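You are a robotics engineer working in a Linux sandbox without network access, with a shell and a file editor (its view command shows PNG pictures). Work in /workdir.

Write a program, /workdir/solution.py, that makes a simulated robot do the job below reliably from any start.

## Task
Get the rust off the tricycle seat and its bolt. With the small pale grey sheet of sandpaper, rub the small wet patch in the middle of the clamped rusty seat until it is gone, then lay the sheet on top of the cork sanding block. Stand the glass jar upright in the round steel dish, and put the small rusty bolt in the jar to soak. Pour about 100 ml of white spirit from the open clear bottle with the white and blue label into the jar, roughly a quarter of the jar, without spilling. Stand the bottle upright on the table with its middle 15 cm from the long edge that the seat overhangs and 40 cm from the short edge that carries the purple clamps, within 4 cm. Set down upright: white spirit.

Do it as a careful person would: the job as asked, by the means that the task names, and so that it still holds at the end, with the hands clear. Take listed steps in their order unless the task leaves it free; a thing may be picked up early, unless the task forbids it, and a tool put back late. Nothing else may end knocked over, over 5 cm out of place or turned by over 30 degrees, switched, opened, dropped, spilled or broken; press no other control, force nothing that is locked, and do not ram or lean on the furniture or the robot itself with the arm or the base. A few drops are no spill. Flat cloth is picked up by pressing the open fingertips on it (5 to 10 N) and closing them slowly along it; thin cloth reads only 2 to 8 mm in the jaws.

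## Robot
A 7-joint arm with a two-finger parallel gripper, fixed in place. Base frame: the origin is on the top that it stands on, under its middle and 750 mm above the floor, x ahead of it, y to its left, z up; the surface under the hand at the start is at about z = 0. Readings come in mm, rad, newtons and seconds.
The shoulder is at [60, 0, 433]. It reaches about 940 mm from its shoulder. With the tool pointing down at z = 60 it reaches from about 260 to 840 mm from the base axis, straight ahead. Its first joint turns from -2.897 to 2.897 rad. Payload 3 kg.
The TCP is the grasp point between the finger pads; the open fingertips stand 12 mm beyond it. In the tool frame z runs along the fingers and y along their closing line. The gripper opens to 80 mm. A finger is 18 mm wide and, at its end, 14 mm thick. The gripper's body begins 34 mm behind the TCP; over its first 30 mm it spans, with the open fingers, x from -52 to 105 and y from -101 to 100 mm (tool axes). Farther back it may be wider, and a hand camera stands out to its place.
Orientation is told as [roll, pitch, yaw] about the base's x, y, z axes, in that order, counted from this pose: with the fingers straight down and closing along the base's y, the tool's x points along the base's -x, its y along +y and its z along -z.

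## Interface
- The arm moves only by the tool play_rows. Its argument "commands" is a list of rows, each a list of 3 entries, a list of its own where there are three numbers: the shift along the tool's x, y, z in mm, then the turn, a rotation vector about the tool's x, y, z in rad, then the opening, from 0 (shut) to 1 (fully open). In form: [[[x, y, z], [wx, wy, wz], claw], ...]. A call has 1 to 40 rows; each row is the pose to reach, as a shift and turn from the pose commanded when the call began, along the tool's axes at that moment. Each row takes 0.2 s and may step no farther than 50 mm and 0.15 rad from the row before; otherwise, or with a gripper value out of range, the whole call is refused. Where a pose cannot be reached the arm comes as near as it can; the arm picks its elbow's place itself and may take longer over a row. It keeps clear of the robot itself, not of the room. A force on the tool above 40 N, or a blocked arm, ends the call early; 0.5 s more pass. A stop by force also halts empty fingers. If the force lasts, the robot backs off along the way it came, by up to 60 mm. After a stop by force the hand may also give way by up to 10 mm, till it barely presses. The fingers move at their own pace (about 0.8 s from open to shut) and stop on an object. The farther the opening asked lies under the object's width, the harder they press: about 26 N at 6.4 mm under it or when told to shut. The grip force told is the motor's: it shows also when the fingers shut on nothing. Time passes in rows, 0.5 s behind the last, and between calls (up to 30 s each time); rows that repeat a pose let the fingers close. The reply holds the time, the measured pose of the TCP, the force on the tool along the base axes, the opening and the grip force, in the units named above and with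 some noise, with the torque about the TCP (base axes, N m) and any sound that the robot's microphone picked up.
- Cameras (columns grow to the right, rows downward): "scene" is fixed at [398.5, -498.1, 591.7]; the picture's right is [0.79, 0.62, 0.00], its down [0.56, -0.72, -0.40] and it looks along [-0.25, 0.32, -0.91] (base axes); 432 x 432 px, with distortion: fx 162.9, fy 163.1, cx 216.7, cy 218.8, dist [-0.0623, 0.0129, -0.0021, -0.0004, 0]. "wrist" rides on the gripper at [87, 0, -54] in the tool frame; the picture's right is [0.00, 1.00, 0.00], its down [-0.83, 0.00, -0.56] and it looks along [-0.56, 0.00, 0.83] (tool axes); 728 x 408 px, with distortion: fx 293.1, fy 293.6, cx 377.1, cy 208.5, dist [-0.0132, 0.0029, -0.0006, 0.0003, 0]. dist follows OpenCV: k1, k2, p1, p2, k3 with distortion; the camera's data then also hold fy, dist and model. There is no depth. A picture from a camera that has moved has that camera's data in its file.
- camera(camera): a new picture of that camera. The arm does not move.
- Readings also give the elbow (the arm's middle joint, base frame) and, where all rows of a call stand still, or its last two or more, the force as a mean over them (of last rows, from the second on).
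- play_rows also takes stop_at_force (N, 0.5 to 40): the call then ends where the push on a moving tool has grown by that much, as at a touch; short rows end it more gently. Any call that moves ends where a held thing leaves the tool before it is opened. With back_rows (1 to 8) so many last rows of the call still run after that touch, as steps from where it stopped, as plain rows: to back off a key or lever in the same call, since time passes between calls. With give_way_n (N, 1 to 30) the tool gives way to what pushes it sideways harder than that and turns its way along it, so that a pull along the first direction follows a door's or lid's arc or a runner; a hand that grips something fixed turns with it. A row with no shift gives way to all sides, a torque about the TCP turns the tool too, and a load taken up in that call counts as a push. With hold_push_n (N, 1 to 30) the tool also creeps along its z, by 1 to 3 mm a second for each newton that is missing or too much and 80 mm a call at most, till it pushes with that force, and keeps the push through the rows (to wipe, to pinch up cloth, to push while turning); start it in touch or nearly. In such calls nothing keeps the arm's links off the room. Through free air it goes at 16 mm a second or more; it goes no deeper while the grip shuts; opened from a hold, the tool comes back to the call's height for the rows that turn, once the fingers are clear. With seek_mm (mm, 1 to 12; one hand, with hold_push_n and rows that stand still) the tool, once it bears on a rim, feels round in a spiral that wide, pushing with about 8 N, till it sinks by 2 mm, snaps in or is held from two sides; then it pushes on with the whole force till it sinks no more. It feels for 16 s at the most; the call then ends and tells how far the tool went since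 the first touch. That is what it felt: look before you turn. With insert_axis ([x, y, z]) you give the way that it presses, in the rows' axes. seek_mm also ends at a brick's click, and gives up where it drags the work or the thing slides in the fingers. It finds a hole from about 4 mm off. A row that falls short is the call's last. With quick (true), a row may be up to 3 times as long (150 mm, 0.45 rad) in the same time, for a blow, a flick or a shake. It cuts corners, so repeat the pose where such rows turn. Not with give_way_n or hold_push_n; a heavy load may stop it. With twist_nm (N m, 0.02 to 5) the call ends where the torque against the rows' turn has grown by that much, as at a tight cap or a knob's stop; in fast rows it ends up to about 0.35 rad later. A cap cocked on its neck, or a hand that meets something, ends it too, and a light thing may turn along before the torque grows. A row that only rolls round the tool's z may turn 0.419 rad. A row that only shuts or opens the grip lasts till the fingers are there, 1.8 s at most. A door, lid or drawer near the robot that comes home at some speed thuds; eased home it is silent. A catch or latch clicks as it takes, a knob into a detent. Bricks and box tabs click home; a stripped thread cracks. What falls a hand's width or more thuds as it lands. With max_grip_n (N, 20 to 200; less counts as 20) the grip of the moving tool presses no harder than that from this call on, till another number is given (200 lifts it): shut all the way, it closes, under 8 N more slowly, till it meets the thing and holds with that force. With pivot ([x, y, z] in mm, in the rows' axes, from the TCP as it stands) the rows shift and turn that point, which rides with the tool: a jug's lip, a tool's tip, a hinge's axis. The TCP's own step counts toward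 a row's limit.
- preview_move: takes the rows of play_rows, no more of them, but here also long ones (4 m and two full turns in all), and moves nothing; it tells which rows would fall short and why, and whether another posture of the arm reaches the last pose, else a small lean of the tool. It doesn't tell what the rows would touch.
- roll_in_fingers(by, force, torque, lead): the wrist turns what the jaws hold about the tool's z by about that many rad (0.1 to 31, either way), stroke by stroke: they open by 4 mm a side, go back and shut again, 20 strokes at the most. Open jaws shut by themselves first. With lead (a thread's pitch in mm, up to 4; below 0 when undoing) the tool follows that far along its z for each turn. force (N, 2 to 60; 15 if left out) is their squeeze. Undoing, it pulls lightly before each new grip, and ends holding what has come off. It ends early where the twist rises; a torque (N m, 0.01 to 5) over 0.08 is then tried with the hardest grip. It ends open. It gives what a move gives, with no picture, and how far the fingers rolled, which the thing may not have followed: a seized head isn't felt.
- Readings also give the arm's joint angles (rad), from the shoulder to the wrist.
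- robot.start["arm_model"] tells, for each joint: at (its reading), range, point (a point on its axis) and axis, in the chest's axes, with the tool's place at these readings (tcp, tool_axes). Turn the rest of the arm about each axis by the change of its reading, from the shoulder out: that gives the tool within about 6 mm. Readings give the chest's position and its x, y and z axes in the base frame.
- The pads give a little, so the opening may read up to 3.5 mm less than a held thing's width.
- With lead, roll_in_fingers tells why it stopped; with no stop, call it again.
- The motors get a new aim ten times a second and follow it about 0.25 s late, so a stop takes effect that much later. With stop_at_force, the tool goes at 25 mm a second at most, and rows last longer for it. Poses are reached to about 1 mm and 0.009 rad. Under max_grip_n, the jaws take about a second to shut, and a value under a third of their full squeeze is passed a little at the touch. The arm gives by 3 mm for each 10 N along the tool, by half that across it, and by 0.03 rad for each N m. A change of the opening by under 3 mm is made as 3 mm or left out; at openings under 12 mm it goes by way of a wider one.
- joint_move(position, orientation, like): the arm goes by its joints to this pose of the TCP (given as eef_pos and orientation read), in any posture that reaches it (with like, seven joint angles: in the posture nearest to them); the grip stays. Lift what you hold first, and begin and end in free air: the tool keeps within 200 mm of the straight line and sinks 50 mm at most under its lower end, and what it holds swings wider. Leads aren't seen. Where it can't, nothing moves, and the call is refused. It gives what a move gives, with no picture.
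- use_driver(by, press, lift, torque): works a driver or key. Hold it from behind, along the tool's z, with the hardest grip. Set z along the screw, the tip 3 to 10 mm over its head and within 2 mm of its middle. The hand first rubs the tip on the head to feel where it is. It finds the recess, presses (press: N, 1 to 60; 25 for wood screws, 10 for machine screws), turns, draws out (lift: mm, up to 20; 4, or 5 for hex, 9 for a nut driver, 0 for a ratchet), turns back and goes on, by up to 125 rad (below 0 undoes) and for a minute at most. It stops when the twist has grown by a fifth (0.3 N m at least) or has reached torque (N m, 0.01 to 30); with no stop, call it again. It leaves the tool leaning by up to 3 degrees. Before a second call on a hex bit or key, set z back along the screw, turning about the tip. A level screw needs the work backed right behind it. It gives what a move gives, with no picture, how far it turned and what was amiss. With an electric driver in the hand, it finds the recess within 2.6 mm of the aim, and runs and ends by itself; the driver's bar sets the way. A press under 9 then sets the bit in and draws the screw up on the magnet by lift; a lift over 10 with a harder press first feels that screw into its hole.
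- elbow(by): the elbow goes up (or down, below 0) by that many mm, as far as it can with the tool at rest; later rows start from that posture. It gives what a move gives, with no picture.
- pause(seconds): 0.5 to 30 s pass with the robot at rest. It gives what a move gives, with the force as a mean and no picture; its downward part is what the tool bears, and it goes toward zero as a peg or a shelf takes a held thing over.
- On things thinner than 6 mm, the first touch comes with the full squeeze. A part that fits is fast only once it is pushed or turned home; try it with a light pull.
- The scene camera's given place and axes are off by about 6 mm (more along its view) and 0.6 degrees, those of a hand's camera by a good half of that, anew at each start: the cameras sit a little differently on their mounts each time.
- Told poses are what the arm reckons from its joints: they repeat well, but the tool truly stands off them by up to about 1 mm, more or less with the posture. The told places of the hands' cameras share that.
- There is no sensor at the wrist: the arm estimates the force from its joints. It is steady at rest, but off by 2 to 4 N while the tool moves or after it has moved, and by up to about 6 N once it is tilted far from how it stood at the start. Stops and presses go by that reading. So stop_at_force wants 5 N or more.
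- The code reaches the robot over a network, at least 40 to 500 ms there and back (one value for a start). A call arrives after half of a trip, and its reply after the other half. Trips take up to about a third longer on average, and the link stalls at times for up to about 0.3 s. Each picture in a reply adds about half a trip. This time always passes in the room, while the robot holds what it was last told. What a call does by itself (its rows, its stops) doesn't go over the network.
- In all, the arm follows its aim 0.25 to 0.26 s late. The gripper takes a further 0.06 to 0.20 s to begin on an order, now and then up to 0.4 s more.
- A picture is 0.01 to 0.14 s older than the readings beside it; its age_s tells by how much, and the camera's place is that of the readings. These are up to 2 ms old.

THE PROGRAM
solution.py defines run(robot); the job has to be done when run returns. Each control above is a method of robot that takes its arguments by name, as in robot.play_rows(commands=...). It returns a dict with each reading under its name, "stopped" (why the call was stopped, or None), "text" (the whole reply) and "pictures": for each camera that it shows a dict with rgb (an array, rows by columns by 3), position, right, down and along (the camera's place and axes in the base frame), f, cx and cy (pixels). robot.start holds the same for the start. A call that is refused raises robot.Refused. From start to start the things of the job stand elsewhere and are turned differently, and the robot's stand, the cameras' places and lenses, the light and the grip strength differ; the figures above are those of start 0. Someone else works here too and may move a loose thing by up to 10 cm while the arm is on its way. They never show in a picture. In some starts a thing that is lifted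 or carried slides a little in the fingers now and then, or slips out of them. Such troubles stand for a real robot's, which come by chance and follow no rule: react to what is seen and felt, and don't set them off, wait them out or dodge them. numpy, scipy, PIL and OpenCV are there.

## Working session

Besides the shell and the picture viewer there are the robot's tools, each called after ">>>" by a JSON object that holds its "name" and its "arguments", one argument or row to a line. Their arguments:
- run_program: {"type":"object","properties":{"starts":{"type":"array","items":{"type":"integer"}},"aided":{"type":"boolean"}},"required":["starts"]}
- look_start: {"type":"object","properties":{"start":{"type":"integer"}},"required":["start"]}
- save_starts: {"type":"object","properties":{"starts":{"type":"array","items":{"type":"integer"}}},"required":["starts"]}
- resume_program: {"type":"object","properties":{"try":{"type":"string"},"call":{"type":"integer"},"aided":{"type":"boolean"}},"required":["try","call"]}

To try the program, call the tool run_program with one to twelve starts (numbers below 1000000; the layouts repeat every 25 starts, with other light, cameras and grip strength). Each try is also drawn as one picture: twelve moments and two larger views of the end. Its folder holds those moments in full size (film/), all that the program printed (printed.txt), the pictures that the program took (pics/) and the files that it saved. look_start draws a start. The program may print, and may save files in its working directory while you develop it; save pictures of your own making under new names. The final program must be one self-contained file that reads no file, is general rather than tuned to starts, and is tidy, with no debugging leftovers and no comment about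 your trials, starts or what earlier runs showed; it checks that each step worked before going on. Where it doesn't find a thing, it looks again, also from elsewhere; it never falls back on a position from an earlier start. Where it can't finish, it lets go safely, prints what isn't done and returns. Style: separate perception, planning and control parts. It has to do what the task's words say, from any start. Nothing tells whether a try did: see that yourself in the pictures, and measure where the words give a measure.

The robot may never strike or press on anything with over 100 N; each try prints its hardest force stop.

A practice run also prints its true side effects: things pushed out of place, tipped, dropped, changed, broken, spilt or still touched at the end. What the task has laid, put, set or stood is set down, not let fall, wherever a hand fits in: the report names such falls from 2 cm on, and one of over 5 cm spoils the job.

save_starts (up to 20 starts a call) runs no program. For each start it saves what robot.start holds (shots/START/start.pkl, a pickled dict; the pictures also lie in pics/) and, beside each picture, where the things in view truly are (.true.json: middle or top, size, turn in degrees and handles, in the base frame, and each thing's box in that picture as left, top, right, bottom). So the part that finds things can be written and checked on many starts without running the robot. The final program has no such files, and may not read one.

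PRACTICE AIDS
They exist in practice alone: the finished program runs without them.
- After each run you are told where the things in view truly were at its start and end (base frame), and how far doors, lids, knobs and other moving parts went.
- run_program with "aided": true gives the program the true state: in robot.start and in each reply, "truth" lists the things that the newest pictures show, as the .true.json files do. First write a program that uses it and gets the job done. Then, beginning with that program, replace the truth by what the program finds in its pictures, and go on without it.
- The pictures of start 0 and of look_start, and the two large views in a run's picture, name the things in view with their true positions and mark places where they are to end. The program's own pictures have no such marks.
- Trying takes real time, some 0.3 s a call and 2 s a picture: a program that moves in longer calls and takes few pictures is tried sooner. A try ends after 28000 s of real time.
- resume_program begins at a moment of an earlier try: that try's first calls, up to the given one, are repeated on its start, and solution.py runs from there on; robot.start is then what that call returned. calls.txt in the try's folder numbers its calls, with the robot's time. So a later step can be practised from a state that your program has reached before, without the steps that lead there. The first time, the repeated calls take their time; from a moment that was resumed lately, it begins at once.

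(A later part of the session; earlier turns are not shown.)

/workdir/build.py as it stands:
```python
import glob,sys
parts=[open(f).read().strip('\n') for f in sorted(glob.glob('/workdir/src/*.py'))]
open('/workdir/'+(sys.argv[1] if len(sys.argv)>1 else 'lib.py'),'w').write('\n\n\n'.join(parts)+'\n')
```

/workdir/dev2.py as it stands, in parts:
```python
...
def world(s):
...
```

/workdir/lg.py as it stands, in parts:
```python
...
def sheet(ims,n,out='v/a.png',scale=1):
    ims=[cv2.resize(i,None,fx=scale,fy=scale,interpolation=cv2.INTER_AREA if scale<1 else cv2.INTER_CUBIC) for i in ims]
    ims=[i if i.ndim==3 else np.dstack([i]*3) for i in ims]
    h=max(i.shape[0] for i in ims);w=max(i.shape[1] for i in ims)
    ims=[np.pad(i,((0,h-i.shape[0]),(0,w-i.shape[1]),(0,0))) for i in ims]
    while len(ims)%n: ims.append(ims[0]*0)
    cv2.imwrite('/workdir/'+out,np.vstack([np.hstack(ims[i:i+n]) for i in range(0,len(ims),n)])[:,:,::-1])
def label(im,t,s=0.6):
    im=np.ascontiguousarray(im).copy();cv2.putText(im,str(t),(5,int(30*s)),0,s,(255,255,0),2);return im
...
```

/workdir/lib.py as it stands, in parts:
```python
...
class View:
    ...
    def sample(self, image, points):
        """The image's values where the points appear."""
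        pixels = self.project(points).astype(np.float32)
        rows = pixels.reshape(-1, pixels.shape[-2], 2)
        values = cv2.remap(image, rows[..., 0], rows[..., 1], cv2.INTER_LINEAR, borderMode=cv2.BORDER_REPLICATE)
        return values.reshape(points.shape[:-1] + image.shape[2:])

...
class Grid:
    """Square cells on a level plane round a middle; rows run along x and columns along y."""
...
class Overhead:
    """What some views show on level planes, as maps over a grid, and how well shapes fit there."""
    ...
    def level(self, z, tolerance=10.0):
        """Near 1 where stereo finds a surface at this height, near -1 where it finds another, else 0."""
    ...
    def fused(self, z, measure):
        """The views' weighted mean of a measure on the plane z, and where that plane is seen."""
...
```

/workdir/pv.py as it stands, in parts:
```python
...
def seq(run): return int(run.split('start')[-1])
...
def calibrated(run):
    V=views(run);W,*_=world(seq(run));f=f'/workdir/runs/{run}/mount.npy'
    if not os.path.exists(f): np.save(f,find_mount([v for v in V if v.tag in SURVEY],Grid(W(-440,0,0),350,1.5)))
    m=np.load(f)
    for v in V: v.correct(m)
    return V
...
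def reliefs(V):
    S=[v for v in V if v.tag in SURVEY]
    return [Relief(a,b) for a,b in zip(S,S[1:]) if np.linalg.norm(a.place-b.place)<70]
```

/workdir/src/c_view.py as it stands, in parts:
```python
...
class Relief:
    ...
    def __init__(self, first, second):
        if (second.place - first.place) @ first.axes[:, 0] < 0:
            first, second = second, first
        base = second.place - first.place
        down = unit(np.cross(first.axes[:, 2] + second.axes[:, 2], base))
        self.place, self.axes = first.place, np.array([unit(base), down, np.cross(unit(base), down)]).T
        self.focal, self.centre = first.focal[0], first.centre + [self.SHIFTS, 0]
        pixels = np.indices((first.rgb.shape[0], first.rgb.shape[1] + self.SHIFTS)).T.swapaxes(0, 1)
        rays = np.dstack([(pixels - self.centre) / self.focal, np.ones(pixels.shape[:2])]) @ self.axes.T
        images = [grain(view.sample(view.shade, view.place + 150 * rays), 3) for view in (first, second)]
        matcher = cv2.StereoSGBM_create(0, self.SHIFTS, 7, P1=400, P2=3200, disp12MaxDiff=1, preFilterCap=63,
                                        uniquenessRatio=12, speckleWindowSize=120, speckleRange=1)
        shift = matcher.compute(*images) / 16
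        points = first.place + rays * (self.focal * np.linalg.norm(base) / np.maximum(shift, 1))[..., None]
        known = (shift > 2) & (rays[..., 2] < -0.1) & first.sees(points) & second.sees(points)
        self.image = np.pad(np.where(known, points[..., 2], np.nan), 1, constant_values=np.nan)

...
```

```bash
cd /workdir && cat src/k_kin.py src/p_plan.py src/q_routes.py src/r_arm.py
```

```text
class Kinematics:
    """Forward and inverse kinematics of the arm, for many postures at once."""

    STRAIGHT_ELBOW = 0.47

    def __init__(self, start):
        model = start["arm_model"]
        chest = np.array(start["chest axes"], float)
        origin = np.array(start["chest position"], float)
        self.home = np.array(model["at"], float)
        self.low, self.high = np.array(model["range"], float).T
        self.points = origin + np.array(model["point"]) @ chest
        self.axes = unit(np.array(model["axis"]) @ chest)
        self.tcp = origin + np.array(model["tcp"]) @ chest
        self.tool = Rotation.from_matrix((np.array(model["tool_axes"]) @ chest).T).as_matrix()
        self.shoulder = self.points[0]
        self.cross = np.array([np.cross(np.eye(3), a) for a in self.axes])

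    def forward(self, q):
        """Returns TCP, tool axes, and each joint's point and axis."""
        q = np.atleast_2d(q) - self.home
        count = len(q)
        rot, shift = np.tile(np.eye(3), (count, 1, 1)), np.zeros((count, 3))
        points, axes = np.empty((count, 7, 3)), np.empty((count, 7, 3))
        for j, cross in enumerate(self.cross):
            points[:, j] = rot @ self.points[j] + shift
            axes[:, j] = rot @ self.axes[j]
            angle = q[:, j, None, None]
            rot = rot @ (np.eye(3) + np.sin(angle) * cross + (1 - np.cos(angle)) * (cross @ cross))
            shift = points[:, j] - rot @ self.points[j]
        return rot @ self.tcp + shift, rot @ self.tool, points, axes

    def solve(self, q, place, axes, rounds=25, margin=0.0):
        """Damped least squares from postures q to the poses; returns postures and misses in mm."""
        q = np.array(np.atleast_2d(q), float)
        lever = 300.0
        for step in range(rounds + 1):
            tcp, tool, points, joint_axes = self.forward(q)
            error = np.hstack([(place - tcp) / lever, rotvec(axes @ tool.transpose(0, 2, 1))])
            miss = lever * np.linalg.norm(error, axis=1)
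            if step == rounds or miss.max() < 0.05:
                return q, miss
            jac = np.concatenate([np.cross(joint_axes, tcp[:, None] - points) / lever, joint_axes], 2)
            for _ in range(2):
                gram = jac.transpose(0, 2, 1) @ jac + 1e-3 * np.eye(6)
                change = (jac @ np.linalg.solve(gram, error[..., None]))[..., 0]
                blocked = (((q <= self.low + margin) & (change < 0))
                           | ((q >= self.high - margin) & (change > 0)))
                if not blocked.any():
                    break
                jac = jac * ~blocked[..., None]
            change /= np.maximum(1, np.abs(change).max(1, keepdims=True) / 0.5)
            q = np.clip(q + change, self.low + margin, self.high - margin)

    def ease(self, q):
        """1 or more where no joint is near its end and elbow and wrist are bent; 0 where that is lost."""
        slack = np.minimum(q - self.low, self.high - q).min(-1)
        return np.min([slack / 0.3, 0.1 + (q[:, 3] - self.STRAIGHT_ELBOW) / 0.5, 0.1 + q[:, 5] / 0.45], 0)

    def postures(self, poses):
        """Several postures for each pose; returns the poses' indices and the postures."""
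        seeds = np.array([(swing, 0.3, -swing, 1.9, twist, 1.2, roll) for swing in (-0.6, 0.0, 0.6)
                          for twist in (-1.6, 0.0, 1.6) for roll in (-2.3, 0.6)])
        indices = np.repeat(np.arange(len(poses)), len(seeds))
        q = np.tile(seeds, (len(poses), 1))
        q[:, 0] += bearing(poses[indices, :3] - self.shoulder)
        q, miss = self.solve(q, poses[indices, :3], axes_of(poses[indices]), 30, 0.25)
        kept = []
        for k in np.flatnonzero(miss < 1):
            if all(indices[j] != indices[k] or np.abs(q[j] - q[k]).max() > 0.3 for j in kept[-len(seeds):]):
                kept.append(k)
        return indices[kept], q[kept]
@dataclass
class Stage:
    """Alternative routes for one piece of work, with what is carried and what is in the way."""
    routes: np.ndarray
    solids: list
    costs: np.ndarray = 0.0
    load: np.ndarray = field(default_factory=lambda: np.zeros((0, 4)))
    heights: tuple = (0.0, 200.0, 340.0)
    margin: float = 25.0
    may_jump: bool = True


@dataclass
class Plan:
    """A chosen route and the way to it: by the transit's waypoints, or by the joints to entry."""
    index: int
    route: np.ndarray
    posture: np.ndarray
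    mark: float = 0.0
    transit: np.ndarray = None
    entry: np.ndarray = None
    before: "Plan" = None


def hand_spheres():
    """The gripper, its camera and the arm's last link, as (x, y, z, radius) in tool axes."""
    body = [(x * side, y, z, 0) for x, z in ((24, -34), (30, -70), (30, -105))
            for side in (-1, 1) for y in np.linspace(-101, 101, 9)]
    camera = [(x, y, z, 0) for x in (60, 110) for y in (-18, 18) for z in (-50, -85)]
    box = [(-52, y, z, 0) for y in (-20, 20) for z in (-50, -85)]
    link = [(0, 0, -130, 48), (0, 0, -170, 50), (0, -60, -132, 32), (0, 0, -225, 55)]
    return np.array(body + camera + box + link, float)


class Planner:
    """Chooses routes and postures that keep the arm in reach, off its joint ends and off the room."""

    HAND = hand_spheres()
    LEAST_CLEARANCE = 3.0
    JUMP_HEIGHT = 340.0
    HIGH_REACH = (320.0, 720.0)
    BEAM = 12
    GOOD_MARK = 1.1

    def __init__(self, kinematics):
        self.kin = kinematics
        self.clutter = None

    def clearance(self, q, stage):
        tcp, tool, points, axes = self.kin.forward(q)
        spheres = np.vstack([self.HAND, stage.load])
        wrist = points[:, 4, None] + np.array([-40.0, 0, 40.0])[:, None] * axes[:, 5, None]
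        share = np.linspace(0, 0.8, 5)[:, None]
        forearm = points[:, 3, None] * (1 - share) + points[:, 4, None] * share
        centres = np.concatenate([tcp[:, None] + spheres[:, :3] @ tool.transpose(0, 2, 1), wrist, forearm], 1)
        radii = np.r_[spheres[:, 3], [55.0] * 3, [75.0] * 5]
        distance = centres[..., 2].copy()
        distance[:, len(self.HAND):len(spheres)] = np.inf
        for solid in [*stage.solids, STAND_PLATE, STAND_MAST] + [self.clutter] * (self.clutter is not None):
            distance = np.minimum(distance, solid.distance(centres))
        distance[:, :-5] = np.minimum(distance[:, :-5], ARM_TRUNK.distance(centres[:, :-5]))
        return (distance - radii).min(1)

    def rate(self, q, stage):
        """A mark of up to 1 for each posture; at 0 or below it cannot be used."""
        room = (self.clearance(q, stage) - self.LEAST_CLEARANCE) / stage.margin
        return np.minimum(np.minimum(room, self.kin.ease(q)), 1)

    def trace(self, q, routes, stage):
        """Follows the routes from postures q; returns the last postures and a mark for each route."""
        q, least, total, count = q.copy(), np.ones(len(q)), np.ones(len(q)), np.ones(len(q))
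        for leg in range(routes.shape[1] - 1):
            first, change = routes[:, leg], routes[:, leg + 1] - routes[:, leg]
            steps = np.ceil(np.maximum(np.linalg.norm(change[:, :3], axis=1) / 25,
                                       np.abs(change[:, 3:]).max(1) / 0.15))
            for step in range(1, int(steps.max()) + 1):
                live = np.flatnonzero((least > 0) & (steps >= step))
                if len(live):
                    here = first[live] + change[live] * step / steps[live, None]
                    q[live], miss = self.kin.solve(q[live], here[:, :3], axes_of(here), 3)
                    marks = np.where(miss < 3, self.rate(q[live], stage), -1)
                    least[live] = np.minimum(least[live], marks)
                    total[live] += marks
                    count[live] += 1
        return q, np.where(least > 0, least + 0.5 * total / count, -1)

    def swing(self, first, last, height, long_way):
        """Waypoints from pose to pose: up to a height, round the shoulder, and down."""
        hub = self.kin.shoulder[:2]
        ends = np.array([first, last])
        angles = bearing(ends[:, :2] - hub)
        twist = wrap(ends[1, 3] - ends[0, 3] - angles[1] + angles[0])
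        ends[1, 3] = ends[0, 3] + angles[1] - angles[0] + twist - long_way * np.copysign(2 * np.pi, twist)
        way = np.linspace(ends[0], ends[1], 6)
        radii = np.linspace(*np.linalg.norm(ends[:, :2] - hub, axis=1), 6)
        if height > ends[:, 2].min():
            radii = np.clip(radii, *self.HIGH_REACH)
        way[:, :2] = hub + radii[:, None] * heading(np.linspace(*angles, 6))[:, :2]
        way[:, 2] = np.maximum(way[:, 2], height)
        return np.vstack([ends[0], way, ends[1]])

    def by_rows(self, plans, stage):
        """All ways to go on from the end of one of the plans through a route of the stage."""
        options = []
        for plan, index, long_way in itertools.product(plans, range(len(stage.routes)), (0, 1)):
            first, last = plan.route[-1], stage.routes[index][0]
            for height in {max(height, min(first[2], last[2])) for height in stage.heights}:
                transit = self.swing(first, last, height, long_way)
                if abs(transit[-1, 3] - transit[0, 3]) < 1.7 * np.pi:
                    route = stage.routes[index] + (transit[-1] - last)
                    options.append(Plan(index, route, plan.posture, plan.mark, transit, before=plan))
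        q, marks = self.trace(np.array([plan.posture for plan in options]),
                              np.array([np.vstack([plan.transit, plan.route]) for plan in options]), stage)
        for plan, posture, mark in zip(options, q, marks):
            change = np.abs(np.diff(plan.transit, axis=0))
            plan.posture = posture
            plan.mark += mark - change[:, :3].sum() / 8000 - change[:, 3:].sum() / 60
        return [plan for plan, mark in zip(options, marks) if mark > 0]

    def aloft(self, poses):
        """The poses, moved to where the arm is free to change its posture."""
        poses = poses.copy()
        outward = poses[..., :2] - self.kin.shoulder[:2]
        radius = np.linalg.norm(outward, axis=-1, keepdims=True)
        poses[..., :2] += outward * (np.clip(radius, *self.HIGH_REACH) / radius - 1)
        poses[..., 2] = np.maximum(poses[..., 2], self.JUMP_HEIGHT)
        return poses

    def by_joints(self, start, stage):
        """All ways to rise, change posture high above the bench, and go down through a route."""
        here = start.route[-1]
        top = self.aloft(here)
        upright = np.r_[top[:4], 0.0, top[5]]
        rises = np.array([[here, via, end] for end in (top, upright) for via in (
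            np.r_[here[:2], top[2:]], here, np.r_[top[:2], here[2:]], np.r_[end[:2], here[2] + 40, end[3:]])])
        q, marks = self.trace(np.tile(start.posture, (len(rises), 1)), rises, stage)
        best = np.argmax(marks - 0.02 * np.arange(len(rises)))
        rise, risen = rises[best], q[best]
        if marks[best] <= 0:
            return []
        routes = np.concatenate([stage.routes[:, :1], stage.routes], 1)
        routes[:, 0] = self.aloft(routes[:, 0])
        indices, entries = self.kin.postures(routes[:, 0])
        if not len(indices):
            return []
        q, marks = self.trace(entries, routes[indices], stage)
        for share in np.linspace(0.1, 0.9, 9):
            marks[self.clearance(risen + share * (entries - risen), stage) < 20] = -1
        effort = 0.25 + np.abs(entries - risen).sum(1) / 60
        return [Plan(index, routes[index], q[k], start.mark + marks[k] - effort[k], rise, entries[k], start)
                for k, index in enumerate(indices) if marks[k] > 0]

    def search(self, start, stages):
        """How many of the stages can be done one after another, and the best plan for the last of them."""
        beam = [start]
        for depth, stage in enumerate(stages):
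            plans = self.by_rows(beam, stage)
            if stage.may_jump:
                plans += [plan for before in beam[:2] for plan in self.by_joints(before, stage)]
            if not plans:
                return depth, beam[0]
            costs = np.broadcast_to(stage.costs, len(stage.routes))
            for plan in plans:
                plan.mark -= costs[plan.index]
            beam = []
            for plan in sorted(plans, key=lambda plan: -plan.mark):
                if len(beam) < self.BEAM and all(np.abs(plan.posture - kept.posture).max() > 0.25 for kept in beam):
                    beam.append(plan)
        return len(stages), beam[0]

    def choose(self, here, q, ways):
        """Of several ways, each a list of stages, the index of the best and the plan for its first stage."""
        start = Plan(-1, here[None], q)
        results = []
        for stages in ways:
            results.append(self.search(start, stages))
            if results[-1][1].mark > self.GOOD_MARK * len(stages):
                break
        way = max(range(len(results)), key=lambda k: (results[k][0], results[k][1].mark))
        depth, plan = results[way]
        if depth == 0:
            raise Trouble("there is no clear way for the arm")
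        while plan.before is not start:
            plan = plan.before
        return way, plan
class BottleHold:
    """The bottle in a level grip round its body, with the camera on top."""

    DEPTH = 6.0

    def __init__(self, height=100.0):
        self.height = height

    @property
    def spheres(self):
        body = [(z - self.height, 0, self.DEPTH, np.interp(z, *BOTTLE_PROFILE.T))
                for z in np.arange(30.0, BOTTLE_HEIGHT, 20.0)]
        foot = [(-self.height, BOTTLE_RADIUS * np.cos(a), self.DEPTH + BOTTLE_RADIUS * np.sin(a), 0)
                for a in around(12)]
        return np.array(body + foot)

    def upright(self, foot, yaw):
        return pose(foot - heading(yaw) * self.DEPTH + UP * self.height, yaw, np.pi / 2, np.pi)

    def take(self, bottle, solids):
        routes = []
        for yaw in around(24):
            grasp = self.upright(bottle, yaw)
            back = shifted(grasp, -heading(yaw) * 70)
            routes.append([raised(back, 120), back, grasp, raised(grasp, 15)])
        return Stage(np.array(routes), solids)

    def pour(self, jar, solids):
        """The stage, and the path behind each of its routes."""
        low = [solid for solid in solids + [STAND_PLATE] if solid.top < JAR_HEIGHT + DISH_HEIGHT]
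        paths = [PourPath(self, jar, yaw, side, low) for yaw in around(36) for side in (1, -1)]
        tipping = np.array([path.at(PourPath.TILTS[::2]) for path in paths])
        costs = [(np.interp(75 * DEG, path.TILTS, path.heights) - 140) / 60 for path in paths]
        routes = np.concatenate([tipping, tipping[:, -2::-1]], 1)
        return Stage(routes, solids, costs, self.spheres, (0, 230), 10, False), paths

    def stand(self, goal, solids):
        spots = [goal] + [goal + heading(angle) * 18 for angle in around(6)]
        spot = max(spots, key=lambda spot: min([solid.distance(spot) for solid in solids] + [BOTTLE_RADIUS + 20])
                   - 0.1 * apart(spot, goal))
        routes = []
        for yaw in around(24):
            down = self.upright(spot, yaw)
            routes.append([raised(down, 20), down])
        return Stage(np.array(routes), solids, 0.0, self.spheres, (130, 170, 230), 15, False)


class PourPath:
    """Poses that tip the bottle to one side with its lip over the jar, as low as there is room for."""

    TILTS = np.arange(0, 105, 5) * DEG
    LIP_SHORT_OF_MIDDLE = 12.0
    GAP = 14.0

    def __init__(self, hold, jar, yaw, side, solids):
        self.yaw, self.side = yaw, side
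        self.lip = np.array([BOTTLE_HEIGHT - hold.height, side * BOTTLE_NECK, hold.DEPTH])
        self.aim = at_height(jar, 0) - heading(yaw - side * np.pi / 2) * self.LIP_SHORT_OF_MIDDLE
        spheres = np.vstack([Planner.HAND, hold.spheres])
        radii = spheres[:, 3]
        self.heights = np.zeros(len(self.TILTS))
        poses = self.at(self.TILTS)
        centres = poses[:, None, :3] + spheres[:, :3] @ axes_of(poses).transpose(0, 2, 1)
        needed = radii - centres[..., 2]
        for solid in solids:
            beside = np.maximum(solid.distance(centres * [1, 1, 0]) - self.GAP, 0)
            over = solid.top + np.sqrt(np.maximum(radii ** 2 - beside ** 2, 0)) - centres[..., 2]
            needed = np.where(beside <= radii, np.maximum(needed, over), needed)
        lowest = np.maximum.accumulate(needed.max(1)[::-1])[::-1] + self.GAP
        self.heights = np.maximum(lowest, np.interp(self.TILTS, [10 * DEG, 40 * DEG], [lowest[0], 0]))

    def at(self, tilts):
        tilts = np.atleast_1d(tilts)
        poses = np.array([pose(self.aim + UP * np.interp(tilt, self.TILTS, self.heights),
                               self.yaw, np.pi / 2, np.pi + self.side * tilt) for tilt in tilts])
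        poses[:, :3] -= axes_of(poses) @ self.lip
        return poses

    def between(self, first, last):
        return self.at(np.linspace(first, last, int(abs(last - first) / (5 * DEG)) + 2))


def outward(place):
    return float(bearing(place[:2] - ARM_TRUNK.place))


class SheetHold:
    """The sheet pinched into a fold; the fingers lean about their closing line, askew to the sheet's length."""

    def __init__(self, lean=0.0, skew=0.0):
        self.lean, self.skew = lean, skew
        self.span = 50.0 if abs(skew) < 20 * DEG else 36.0

    def on(self, point, yaw):
        """The pose with the lowest edge of the fingertips on the point."""
        angles = pose(np.zeros(3), yaw, self.lean)
        edge = np.array([FINGER_HALF_WIDTH * np.sign(self.lean), 0, TIP])
        return shifted(angles, point - axes_of(angles) @ edge)

    def pinch(self, sheet, solids):
        yaws = sheet.yaw + self.skew + np.array([-1, 1]) * np.pi / 2
        routes = [[raised(self.on(sheet.place, yaw), z) for z in (110, 0, 60)] for yaw in yaws]
        return Stage(np.array(routes), solids, abs(self.lean) + 1.5 * abs(self.skew), margin=15)

    def wipe(self, patch, solids):
        routes = []
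        for yaw, way in itertools.product(outward(patch) + around(12), (1, -1)):
            touch = self.on(patch, yaw)
            end = shifted(touch, heading(yaw) * way * WIPE_STROKE)
            routes.append([raised(touch, 70), touch, end, raised(end, 70)])
        return Stage(np.array(routes), solids, margin=15)

    def lay(self, block, solids):
        top = at_height(block.place, BLOCK_SIZE[2])
        yaws = block.yaw + self.skew + np.array([-1, 1]) * np.pi / 2
        turns = np.array([0, -20, 20, -40, 40]) * DEG
        routes = [[raised(self.on(top, yaw + turn), z) for z in (90, 0, 90)] for turn in turns for yaw in yaws]
        return Stage(np.array(routes), solids, np.repeat(np.abs(turns), 2) * 2, margin=15)


class JarHold:
    """The jar held by the wall of its neck, to one side of the fingers."""

    GRIP_RADIUS = 36.5
    GRIP_HEIGHT = 96.0

    def __init__(self, side, lean):
        self.side, self.lean = side, lean

    def at(self, foot, yaw):
        wall = foot + heading(yaw + self.side * np.pi / 2) * self.GRIP_RADIUS
        return pose(wall + UP * self.GRIP_HEIGHT, yaw, self.lean)

    @property
    def spheres(self):
        tool = self.at(np.zeros(3), 0.0)
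        ring = np.vstack([heading(around(16)) * JAR_RADIUS + UP * z for z in (0, 35, 70)])
        return np.c_[(ring - tool[:3]) @ axes_of(tool), np.zeros(len(ring))]

    def take(self, jar, solids):
        routes = [[raised(self.at(jar, yaw), z) for z in (80, 0, 25)] for yaw in around(12)]
        return Stage(np.array(routes), solids, 0.6 * abs(self.lean))

    def stand(self, spot, solids):
        routes = [[raised(self.at(spot, yaw), z) for z in (DISH_HEIGHT + 18, 0)] for yaw in around(18)]
        return Stage(np.array(routes), solids, load=self.spheres, heights=(0, 220, 360), margin=8, may_jump=False)


class BoltHold:
    """The standing bolt held by the top of its shank."""

    def __init__(self, lean):
        self.lean = lean

    def at(self, foot, yaw):
        angles = pose(np.zeros(3), yaw, self.lean)
        pad = np.array([4.0 * np.sign(self.lean), 0, TIP - 6])
        return shifted(angles, foot + UP * BOLT_HEIGHT - axes_of(angles) @ pad)

    def take(self, bolt, solids):
        routes = [[raised(self.at(bolt, yaw), z) for z in (80, 0, 50)] for yaw in around(12)]
        return Stage(np.array(routes), solids, 1.2 * abs(self.lean), margin=15)

    def drop(self, jar, solids):
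        palm = 34 * np.cos(self.lean) - 24 * np.sin(abs(self.lean))
        lowest = jar[2] + JAR_HEIGHT - min(palm - 4, 25)
        routes = []
        for yaw in around(12):
            inside = at_height(self.at(jar, yaw), lowest)
            routes.append([pose(inside + UP * z, yaw, self.lean) for z in (75, 0, 75)])
        return Stage(np.array(routes), solids, margin=15)
class Arm:
    """Drives the robot through poses and keeps its newest readings."""

    FULL_OPENING = 80.0

    def __init__(self, robot):
        self.robot = robot
        self.reading = robot.start
        self.angles = np.array([robot.start["orientation"][2], 0.0, 0.0])
        self.opening = self.FULL_OPENING

    @property
    def place(self):
        return np.array(self.reading["eef_pos"], float)

    @property
    def axes(self):
        return Rotation.from_euler("xyz", self.reading["orientation"]).as_matrix() @ TOOL_DOWN

    @property
    def pose(self):
        return np.r_[self.place, self.angles]

    @property
    def joints(self):
        return np.array(self.reading["joint angles"], float)

    @property
    def width(self):
        return self.reading["gripper_width"]

    def rows(self, poses, openings=None, **options):
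        """One row for each pose. Returns why the call was stopped, or None."""
        poses = np.atleast_2d(poses)
        openings = np.broadcast_to(self.opening if openings is None else openings, len(poses))
        place, axes = self.place, self.axes
        commands = [[(axes.T @ (row[:3] - place)).tolist(), rotvec(axes.T @ turned).tolist(),
                     float(opening / self.FULL_OPENING)]
                    for row, turned, opening in zip(poses, axes_of(poses), openings)]
        self.reading = self.robot.play_rows(commands=commands, **options)
        self.opening = openings[-1]
        passed = np.vstack([np.r_[place, self.angles], poses])[::-1]
        self.angles = passed[np.linalg.norm(rotvec(self.axes.T @ axes_of(passed)), axis=1).argmin(), 3:]
        return self.reading["stopped"]

    def follow(self, waypoints, step=40.0, turn=0.12, **options):
        """Goes through the waypoints by at most step mm and turn rad a row, starting and ending softly."""
        path = np.vstack([self.pose, waypoints])
        change = np.diff(path, axis=0)
        time = np.r_[0, np.cumsum(np.maximum(np.linalg.norm(change[:, :3], axis=1) / step,
                                             np.abs(change[:, 3:]).sum(1) / turn) + 1e-6)]
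        count = int(np.ceil(time[-1])) + 1
        paces = np.r_[0.5, np.ones(count - 2), 0.5]
        moments = np.cumsum(paces) / paces.sum() * time[-1]
        poses = np.array([np.interp(moments, time, column) for column in path.T]).T
        for part in np.array_split(poses, (count + 39) // 40):
            stopped = self.rows(part, **options)
            if stopped:
                return stopped
            if np.linalg.norm(self.place - part[-1, :3]) > 12 and "hold_push_n" not in options:
                return "the arm fell short"
        return None

    def move(self, *waypoints, **pace):
        stopped = self.follow(np.vstack(waypoints), **pace)
        if stopped:
            raise Trouble(f"a move was stopped: {stopped}")

    def jump(self, tool_pose, posture):
        orientation = Rotation.from_matrix(axes_of(tool_pose) @ TOOL_DOWN).as_euler("xyz")
        self.reading = self.robot.joint_move(position=tool_pose[:3].tolist(), orientation=orientation.tolist(),
                                             like=posture.tolist())
        self.angles = tool_pose[3:]

    def enter(self, plan, **pace):
        """Brings the tool to the first pose of the plan's route."""
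        self.move(plan.transit, **pace)
        if plan.entry is not None:
            self.jump(plan.route[0], plan.entry)
            plan.route = plan.route[1:]
            self.move(plan.route[0], **pace)

    def grip(self, opening):
        self.rows(self.pose, opening)

    def pause(self, seconds):
        self.reading = self.robot.pause(seconds=seconds)

    def picture(self):
        return self.robot.camera(camera="wrist")["pictures"]["wrist"]
```

```bash
cd /workdir && cat dev2.py dev3.py lg.py pv.py t4.py t5.py t1.py; cat solution.py
```

```text
import sys,os;sys.path.insert(0,'/workdir')
from lib import *
np.set_printoptions(precision=2,suppress=True,linewidth=200)
import pickle
def world(s):
    cwd=os.getcwd();os.chdir('/workdir')
    import tab2;th=tab2.truth(s%25);o,R,yaw,a=tab2.frame(th);os.chdir(cwd)
    yaw*=DEG;B=Rotation.from_rotvec(UP*yaw).as_matrix();o=at_height(o,0)
    W=lambda *p:o+B@np.array(p,float)
    g=lambda n:at_height(th[n]['centre'],0)
    things=dict(jar=Solid(g('glass jar'),43,100),dish=Solid(g('steel parts dish'),75,42,wall=5),bottle=Solid(g('white spirit bottle'),38,243),
      block=Solid(g('sanding block'),0,30,(55,31),th['sanding block']['yaw']*DEG))
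    if 'rusty bolt' in th: things['bolt']=Solid(g('rusty bolt'),6,29)
    fixed=[Solid(W(-617,265,0),90,16),Solid(W(-720,90,0),0,58,(40,15),yaw),Solid(W(-720,250,0),0,58,(40,15),yaw),Solid(W(-25,-50,0),0,240,(100,45),yaw),Solid(W(-40,135,0),0,265,(100,45),yaw),Solid(W(100,100,0),0,250,(100,200),yaw)]
    return W,yaw,things,fixed
def say(a,tag=''):
    r=a.reading
    extra={k:v for k,v in r.items() if k not in ('stopped','text','clock','eef_pos','orientation','force','moment','gripper_width','grip_force','joint angles','elbow',"joints allow a turn about the tool's z of",'chest position','chest axes','truth','pictures','arm_model')}
    print(tag,'t',r['clock'],r['eef_pos'],'F',r['force'],'M',r['moment'],'w',r['gripper_width'],r['grip_force'],(r['stopped'] or '')[:60],{k:v for k,v in extra.items() if not k.startswith('stop')} or '')
def kin_of(s): return Kinematics(pickle.load(open(f'/workdir/shots/{s}/start.pkl','rb')))

def jar_spot(dish):
    spots=[dish+heading(a)*r for r in (0,6,12,17) for a in around(12)]
    return max(spots,key=lambda p:min(STAND_PLATE.distance(p),JAR_RADIUS+20)+0.3*min(apart(p,ARM_TRUNK.place),260)-0.2*apart(p,dish))+UP*14
def sheet_of(W,yaw): return Solid(W(-440,0,1),0,1,(42,19),yaw+13*DEG)
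from dev2 import *
import json,warnings
warnings.filterwarnings('ignore')
def start_no(): return int(os.getcwd().split('start')[-1])
def look_pose(target,yaw,dist,el):
    p=pose(np.zeros(3),yaw,np.pi/2-el-34.2*DEG)
    eye=target-dist*(heading(yaw)*np.cos(el)-UP*np.sin(el))
    return shifted(p,eye-axes_of(p)@np.array([87,0,-54.]))
class Rig:
    def __init__(s,robot):
        s.robot=robot;s.S=start_no();s.a=Arm(robot);s.W,s.yaw,s.things,s.fixed=world(s.S)
        s.kin=kin_of(s.S%25) if 'arm_model' not in robot.start else Kinematics(robot.start);s.P=Planner(s.kin);s.log=[];s.seen={}
    def others(s,*n): return [v for k,v in s.things.items() if k not in n]+s.fixed
    def go(s,ways):
        w,p=s.P.choose(s.a.pose,s.a.joints,ways);s.a.enter(p);return w,p
    def pic(s,tag):
        r=s.robot.camera(camera='wrist');c=dict(r['pictures']['wrist']);c['tag']=tag;c['tcp']=s.a.place;c['axes']=s.a.axes;c['truth']=r.get('truth');c['width']=s.a.width
        for t in c['truth'] or []: s.seen[t['name']]=t
        s.log.append(c);pickle.dump(s.log,open('log.pkl','wb'));return c
    def panorama(s):
        a=s.a;b=outward(a.place);b=a.angles[0]+wrap(b-a.angles[0])
        for g in np.array([180,90,0,-90])*DEG:
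            a.move(pose(at_height(a.place,420),b+g),turn=0.3);s.pic('pan')
    def stations(s,C):
        hub=s.kin.shoulder;b=bearing(C-hub)
        for ang in b+np.array([-60,60,180])*DEG:
            p=C-heading(ang)*200;r=apart(p,hub);p=at_height(hub,0)+heading(bearing(p-hub))*np.clip(r,350,680)
            y=bearing(C-p);first=pose(at_height(p,400),y);side=axes_of(first)[:,1]*30
            _,p=s.go([[Stage(np.array([[shifted(first,-side),shifted(first,side)]]),s.others(),heights=(0,))]]);s.pic('sta')
            s.a.move(p.route[-1]);s.pic('stb')
    def look(s,tag,target,dist,els):
        try:
            s.go([[Stage(np.array([[look_pose(target,y,dist,el*DEG)] for y in around(12)]),s.others())] for el in els]);s.pic(tag)
        except Trouble as e: print(tag,e)
import pickle,sys,cv2,numpy as np,glob
def log(r): return pickle.load(open(glob.glob(f'/workdir/runs/{r}')[0]+'/log.pkl','rb'))
def sheet(ims,n,out='v/a.png',scale=1):
    ims=[cv2.resize(i,None,fx=scale,fy=scale,interpolation=cv2.INTER_AREA if scale<1 else cv2.INTER_CUBIC) for i in ims]
    ims=[i if i.ndim==3 else np.dstack([i]*3) for i in ims]
    h=max(i.shape[0] for i in ims);w=max(i.shape[1] for i in ims)
    ims=[np.pad(i,((0,h-i.shape[0]),(0,w-i.shape[1]),(0,0))) for i in ims]
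    while len(ims)%n: ims.append(ims[0]*0)
    cv2.imwrite('/workdir/'+out,np.vstack([np.hstack(ims[i:i+n]) for i in range(0,len(ims),n)])[:,:,::-1])
def label(im,t,s=0.6):
    im=np.ascontiguousarray(im).copy();cv2.putText(im,str(t),(5,int(30*s)),0,s,(255,255,0),2);return im
if __name__=='__main__':
    n,scale,tags=int(sys.argv[1]),float(sys.argv[2]),sys.argv[3].split(',')
    sheet([label(c['rgb'],f"{r[-7:]} {k} {c['tag']}") for r in sys.argv[4:] for k,c in enumerate(log(r)) if c['tag'] in tags],n,scale=scale)
from dev2 import *
from lg import *
import time
def views(run):
    L=log(run);V=[]
    for c in L:
        v=View(c,c['tcp'],c['axes'],c['width']);v.tag=c['tag'];v.truth={t['name']:t for t in c['truth'] or []};V.append(v)
    return V
def seq(run): return int(run.split('start')[-1])
SURVEY=('pan','sta','stb')
def calibrated(run):
    V=views(run);W,*_=world(seq(run));f=f'/workdir/runs/{run}/mount.npy'
    if not os.path.exists(f): np.save(f,find_mount([v for v in V if v.tag in SURVEY],Grid(W(-440,0,0),350,1.5)))
    m=np.load(f)
    for v in V: v.correct(m)
    return V
RUNS=[f'030_start{s}' for s in (4,7,12,19,21,22,23)]
def reliefs(V):
    S=[v for v in V if v.tag in SURVEY]
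    return [Relief(a,b) for a,b in zip(S,S[1:]) if np.linalg.norm(a.place-b.place)<70]
from pv import *
import lib
from multiprocessing import Pool
NAMES=dict(jar='glass jar',dish='steel parts dish',bottle='white spirit bottle',block='sanding block',sheet='sandpaper',bolt='rusty bolt')
def true_of(v,k,yaw):
    t=v.truth.get(NAMES[k])
    return (np.array(t['centre']),(yaw+13*DEG if k=='sheet' else t['yaw']*DEG)) if t else None
class Spy(Grid):
    def best(s,score):
        s.top=np.maximum(getattr(s,'top',-9),score);return Grid.best(s,score)
def test(views,mid,half,cell,k,tr,yaw,rel=()):
    G=Spy(mid,half,cell);t=time.time();f,sc=getattr(lib,'find_'+k)(Overhead(views,G,rel))
    far=np.linalg.norm(G.xy-tr[0][:2],axis=2)>(25 if k=='bolt' else 60);e=f.place[:2]-tr[0][:2]
    dy=f" {wrap(2*(f.yaw-tr[1]))/2/DEG:3.0f}d" if k in('block','sheet') else ''
    w=(at_height(G.xy[far][G.top[far].argmax()],0)-ORG)@Rotation.from_rotvec(UP*yaw).as_matrix()
    return f"{np.hypot(*e):5.1f}{dy} {sc:.2f}/{G.top[far].max():.2f}"+(f"({w[0]:.0f},{w[1]:.0f})" if G.top[far].max()>0.75*sc else '')
def one(r):
    global ORG
    V=calibrated(r);W,yaw,*_=world(seq(r));ORG=W(0,0,0);S=[v for v in V if v.tag in('pan','sta')];out=r[-7:];rel=reliefs(V) if 's' in MODE else ()
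    for k in KS:
        tr=[true_of(v,k,yaw) for v in S if true_of(v,k,yaw)][0]
        out+=f" |{k}"
        if 's' in MODE: out+=test(S,W(-440,0,0),450,2.5,k,tr,yaw,rel)
        c=[v for v in V if v.tag==k]
        if c and 'c' in MODE: tr=true_of(c[0],k,yaw) or tr;out+=' ;'+test(c[:1],tr[0]+[20.3,-10.3,0],190,1.25,k,tr,yaw)
    return out
if __name__=='__main__':
    MODE=sys.argv[1];KS=sys.argv[2].split(',')
    cv2.setNumThreads(1)
    with Pool(2) as p:
        for o in p.imap(one,sys.argv[3:] or RUNS): print(o,flush=True)
from pv import *
from multiprocessing import Pool
def one(r):
    V=calibrated(r);W,yaw,th,fx=world(seq(r));S=[v for v in V if v.tag in('pan','sta')];rel=reliefs(V);t=time.time()
    B=Rotation.from_rotvec(UP*yaw).as_matrix();b=lambda p:np.round((at_height(p,0)-W(0,0,0))@B)[:2]
    cl,s1=find_clamps(Overhead(S,Grid(V[0].hand_place,750,5)))
    O=Overhead(S,Grid(cl,650,4),rel);seat,s2=find_seat(O,cl);co,s3=find_corner(O,cl,seat)
    out=f"{r[-7:]} clamps {b(cl)} {s1:.2f} seat {b(seat)} {s2:.2f} corner {b(co.place)} goal {b(co.spot(150,400))} {s3:.2f}"
    for tag in('seat','seatlow'):
        v=[v for v in V if v.tag==tag]
        if v: p,c,s=find_patch(Overhead(v,Grid(seat,80,1)));out+=f" patch {b(p)} {c.sum()} {s:.2f}"
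    C=Clutter(rel,W(-400,0,0),co,[th['jar'],Solid(th['dish'].place,75,42),th['bottle'],STAND_PLATE])
    G=Grid(np.zeros(2),560,4);P=G.at(0)@B.T+W(-350,0,0);h=C.tops[C.grid.index(P)]
    im=cv2.applyColorMap((h*0.85).astype(np.uint8),cv2.COLORMAP_TURBO)[...,::-1].copy()
    for f in fx[:5]+list(th.values())+[STAND_PLATE]: im[np.abs(f.distance(P-UP*50))<2]=255
    return out+f" {time.time()-t:.0f}s",label(im,r[-7:])
if __name__=='__main__':
    cv2.setNumThreads(1);ims=[]
    with Pool(2) as p:
        for o,im in p.imap(one,sys.argv[1:] or RUNS): print(o,flush=True);ims.append(im)
    sheet(ims,4,scale=1.2)
from dev2 import *
import time
for s in map(int,sys.argv[1:]):
    W,yaw,things,fixed=world(s)
    st=pickle.load(open(f'shots/{s}/start.pkl','rb'));kin=Kinematics(st);P=Planner(kin)
    others=lambda *n:[v for k,v in things.items() if k not in n]+fixed
    here=pose(st['eef_pos'],st['orientation'][2]);q=np.array(st['joint angles']);out=[];t=time.time()
    def do(tag,ways):
        global here,q
        try:
            w,p=P.choose(here,q,ways)
        except Trouble: out.append(tag+' FAIL');return None
        here,q=p.route[-1],p.posture;out.append(f"{tag}{w}{'j' if p.entry is not None else ''}:{p.mark:.1f}");return w,p
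    holds=[SheetHold(l*DEG,k*DEG) for l in (0,20,-20,40,-40) for k in (0,-25,25,-45,45)]
    sheet=sheet_of(W,yaw);patch=W(-617,236,16)
    ways=[[h.pinch(sheet,others('bolt')),h.wipe(patch,others()),h.lay(things['block'],others())] for h in holds]
    r=do('pinch',ways)
    if r:
        out.append(f"({holds[r[0]].lean/DEG:.0f},{holds[r[0]].skew/DEG:.0f})");do('wipe',[ways[r[0]][1:]]);do('lay',[ways[r[0]][2:]])
    spot=jar_spot(things['dish'].place)
    holds=[JarHold(sd,l*DEG) for l in (0,-25,25,-40) for sd in (1,-1)]
    ways=[[h.take(things['jar'].place,others('jar')),h.stand(spot,others('jar'))] for h in holds]
    r=do('jar',ways)
    if r: do('st',[ways[r[0]][1:]]);here=raised(here,40)
    things['jar']=Solid(spot,43,114)
    if 'bolt' in things:
        holds=[BoltHold(l*DEG) for l in (0,-15,15,-28,28)];b=things.pop('bolt').place
        ways=[[h.take(b,others()),h.drop(spot,others('jar'))] for h in holds]
        r=do('bolt',ways)
        if r: do('dr',[ways[r[0]][1:]])
    h=BottleHold();pour,paths=h.pour(spot,others('bottle'));goal=W(-320,120,0)
    w=[h.take(things['bottle'].place,others('bottle')),pour,h.stand(goal,others('bottle'))]
    if do('bot',[w]):
        r=do('pour',[w[1:]])
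        if r: out.append(f"lip{paths[r[1].index].heights[15]:.0f}");do('stand',[w[2:]])
    print(s,f"{time.time()-t:.0f}s",*out,flush=True)
import sys;sys.path.insert(0,'/workdir')
from dev3 import *
def run(robot):
    g=Rig(robot);a=g.a
    g.panorama()
    g.stations(g.W(-440,0,0))
    g.look('seat',g.W(-617,236,16),220,(56,40,30))
    g.look('seatlow',g.W(-617,236,16),160,(22,28))
    g.look('sheet',g.W(-440,0,0),190,(56,40))
    for n,k,z,d in (('sanding block','block',30,200),('glass jar','jar',70,210),('steel parts dish','dish',20,260),('rusty bolt','bolt',15,180),('white spirit bottle','bottle',130,260)):
        if n in g.seen: g.look(k,at_height(g.seen[n]['centre'],z),d,(56,40,25))
        else: print('unseen',n)
```

```bash
cd /workdir && export OMP_NUM_THREADS=1 OPENBLAS_NUM_THREADS=1 && python - <<'E'
import re
p='src/c_view.py';s=open(p).read()
s=s.replace("pixels = np.indices((first.rgb.shape[0], first.rgb.shape[1] + self.SHIFTS)).T.swapaxes(0, 1)","pixels = np.dstack(np.meshgrid(np.arange(first.rgb.shape[1] + self.SHIFTS), np.arange(first.rgb.shape[0])))")
open(p,'w').write(s)
E
python build.py && time python t5.py
```

```text
_start4 clamps [-722.  162.] 1.00 seat [-654.  170.] 0.52 corner [-734.  277.] goal [-333.  129.] 0.43 patch [-658.  130.] 163 0.18 patch [-658.  129.] 198 0.21 1s
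_start7 clamps [-720.  163.] 0.90 seat [-638.  229.] 1.17 corner [-719.  281.] goal [-320.  129.] 0.35 patch [-605.  246.] 1351 0.22 patch [-618.  238.] 1021 0.30 1s
start12 clamps [-725.  170.] 1.00 seat [-626.  228.] 0.95 corner [-730.  283.] goal [-331.  130.] 0.64 patch [-603.  251.] 1818 0.17 patch [-613.  247.] 1427 0.41 1s
start19 clamps [-720.  170.] 1.00 seat [-633.  243.] 1.08 corner [-718.  287.] goal [-321.  128.] 0.81 patch [-618.  243.] 1108 0.49 patch [-620.  241.] 1146 0.62 1s
start21 clamps [-725.  167.] 1.00 seat [-633.  232.] 1.28 corner [-723.  279.] goal [-322.  132.] 0.56 patch [-606.  248.] 1385 0.21 patch [-618.  239.] 1072 0.31 1s
start22 clamps [-717.  169.] 1.00 seat [-632.  243.] 1.22 corner [-726.  126.] goal [-326.  -24.] 0.40 patch [-617.  242.] 1044 0.37 patch [-620.  241.] 1135 0.54 1s
start23 clamps [-722.  168.] 1.00 seat [-629.  233.] 1.17 corner [-710.  300.] goal [-317.  133.] 0.84 patch [-605.  249.] 1979 0.22 patch [-620.  239.] 1163 0.60 1s
real	0m9.664s
user	0m15.434s
sys	0m0.977s
```

View /workdir/v/a.png

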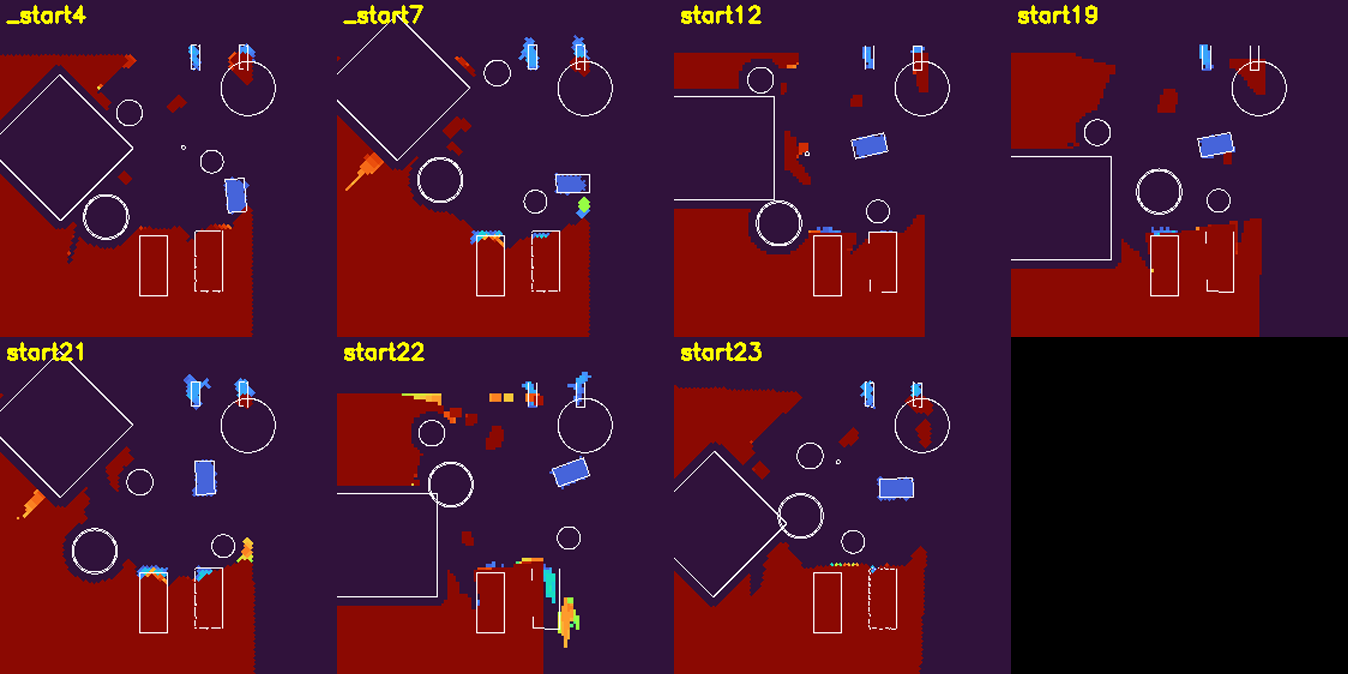

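```bash
cd /workdir && export OMP_NUM_THREADS=1 OPENBLAS_NUM_THREADS=1 && cat > t6.py <<'E'
from pv import *
def col(k): return lambda v,p,c:v.sample(v.rgb[...,k].copy(),p)
CH=[col(k) for k in range(3)]
ims=[]
for r in sys.argv[1:]:
    V=calibrated(r);W,yaw,th,fx=world(seq(r));S=[v for v in V if v.tag in('pan','sta')];rel=reliefs(V)
    G=Grid(W(-520,80,0),400,2.5);O=Overhead(S,G,rel)
    rgb=np.dstack([O.fused(0,c)[0] for c in CH]).clip(0,255).astype(np.uint8)
    e=O.fused(0,edge_directions)[0]*np.exp(-2j*yaw)
    ed=np.dstack([np.maximum(e.real,0),np.maximum(-e.real,0),np.abs(e.imag)]).clip(0,1)*255
    lv=np.dstack([O.level(0.0,7.0).clip(0,1),O.level(16.0,7.0).clip(0,1),(-O.level(0.0,25.)).clip(0,1)])*255
    M=cv2.getRotationMatrix2D((160,160),-yaw/DEG,1)
    ims+=[label(cv2.warpAffine(i.astype(np.uint8),M,G.shape),r[-7:]) for i in (rgb,ed,lv)]
sheet(ims,3,scale=1.3)
E
python t6.py 030_start4 030_start22 030_start7
```

```text
(no output)
```

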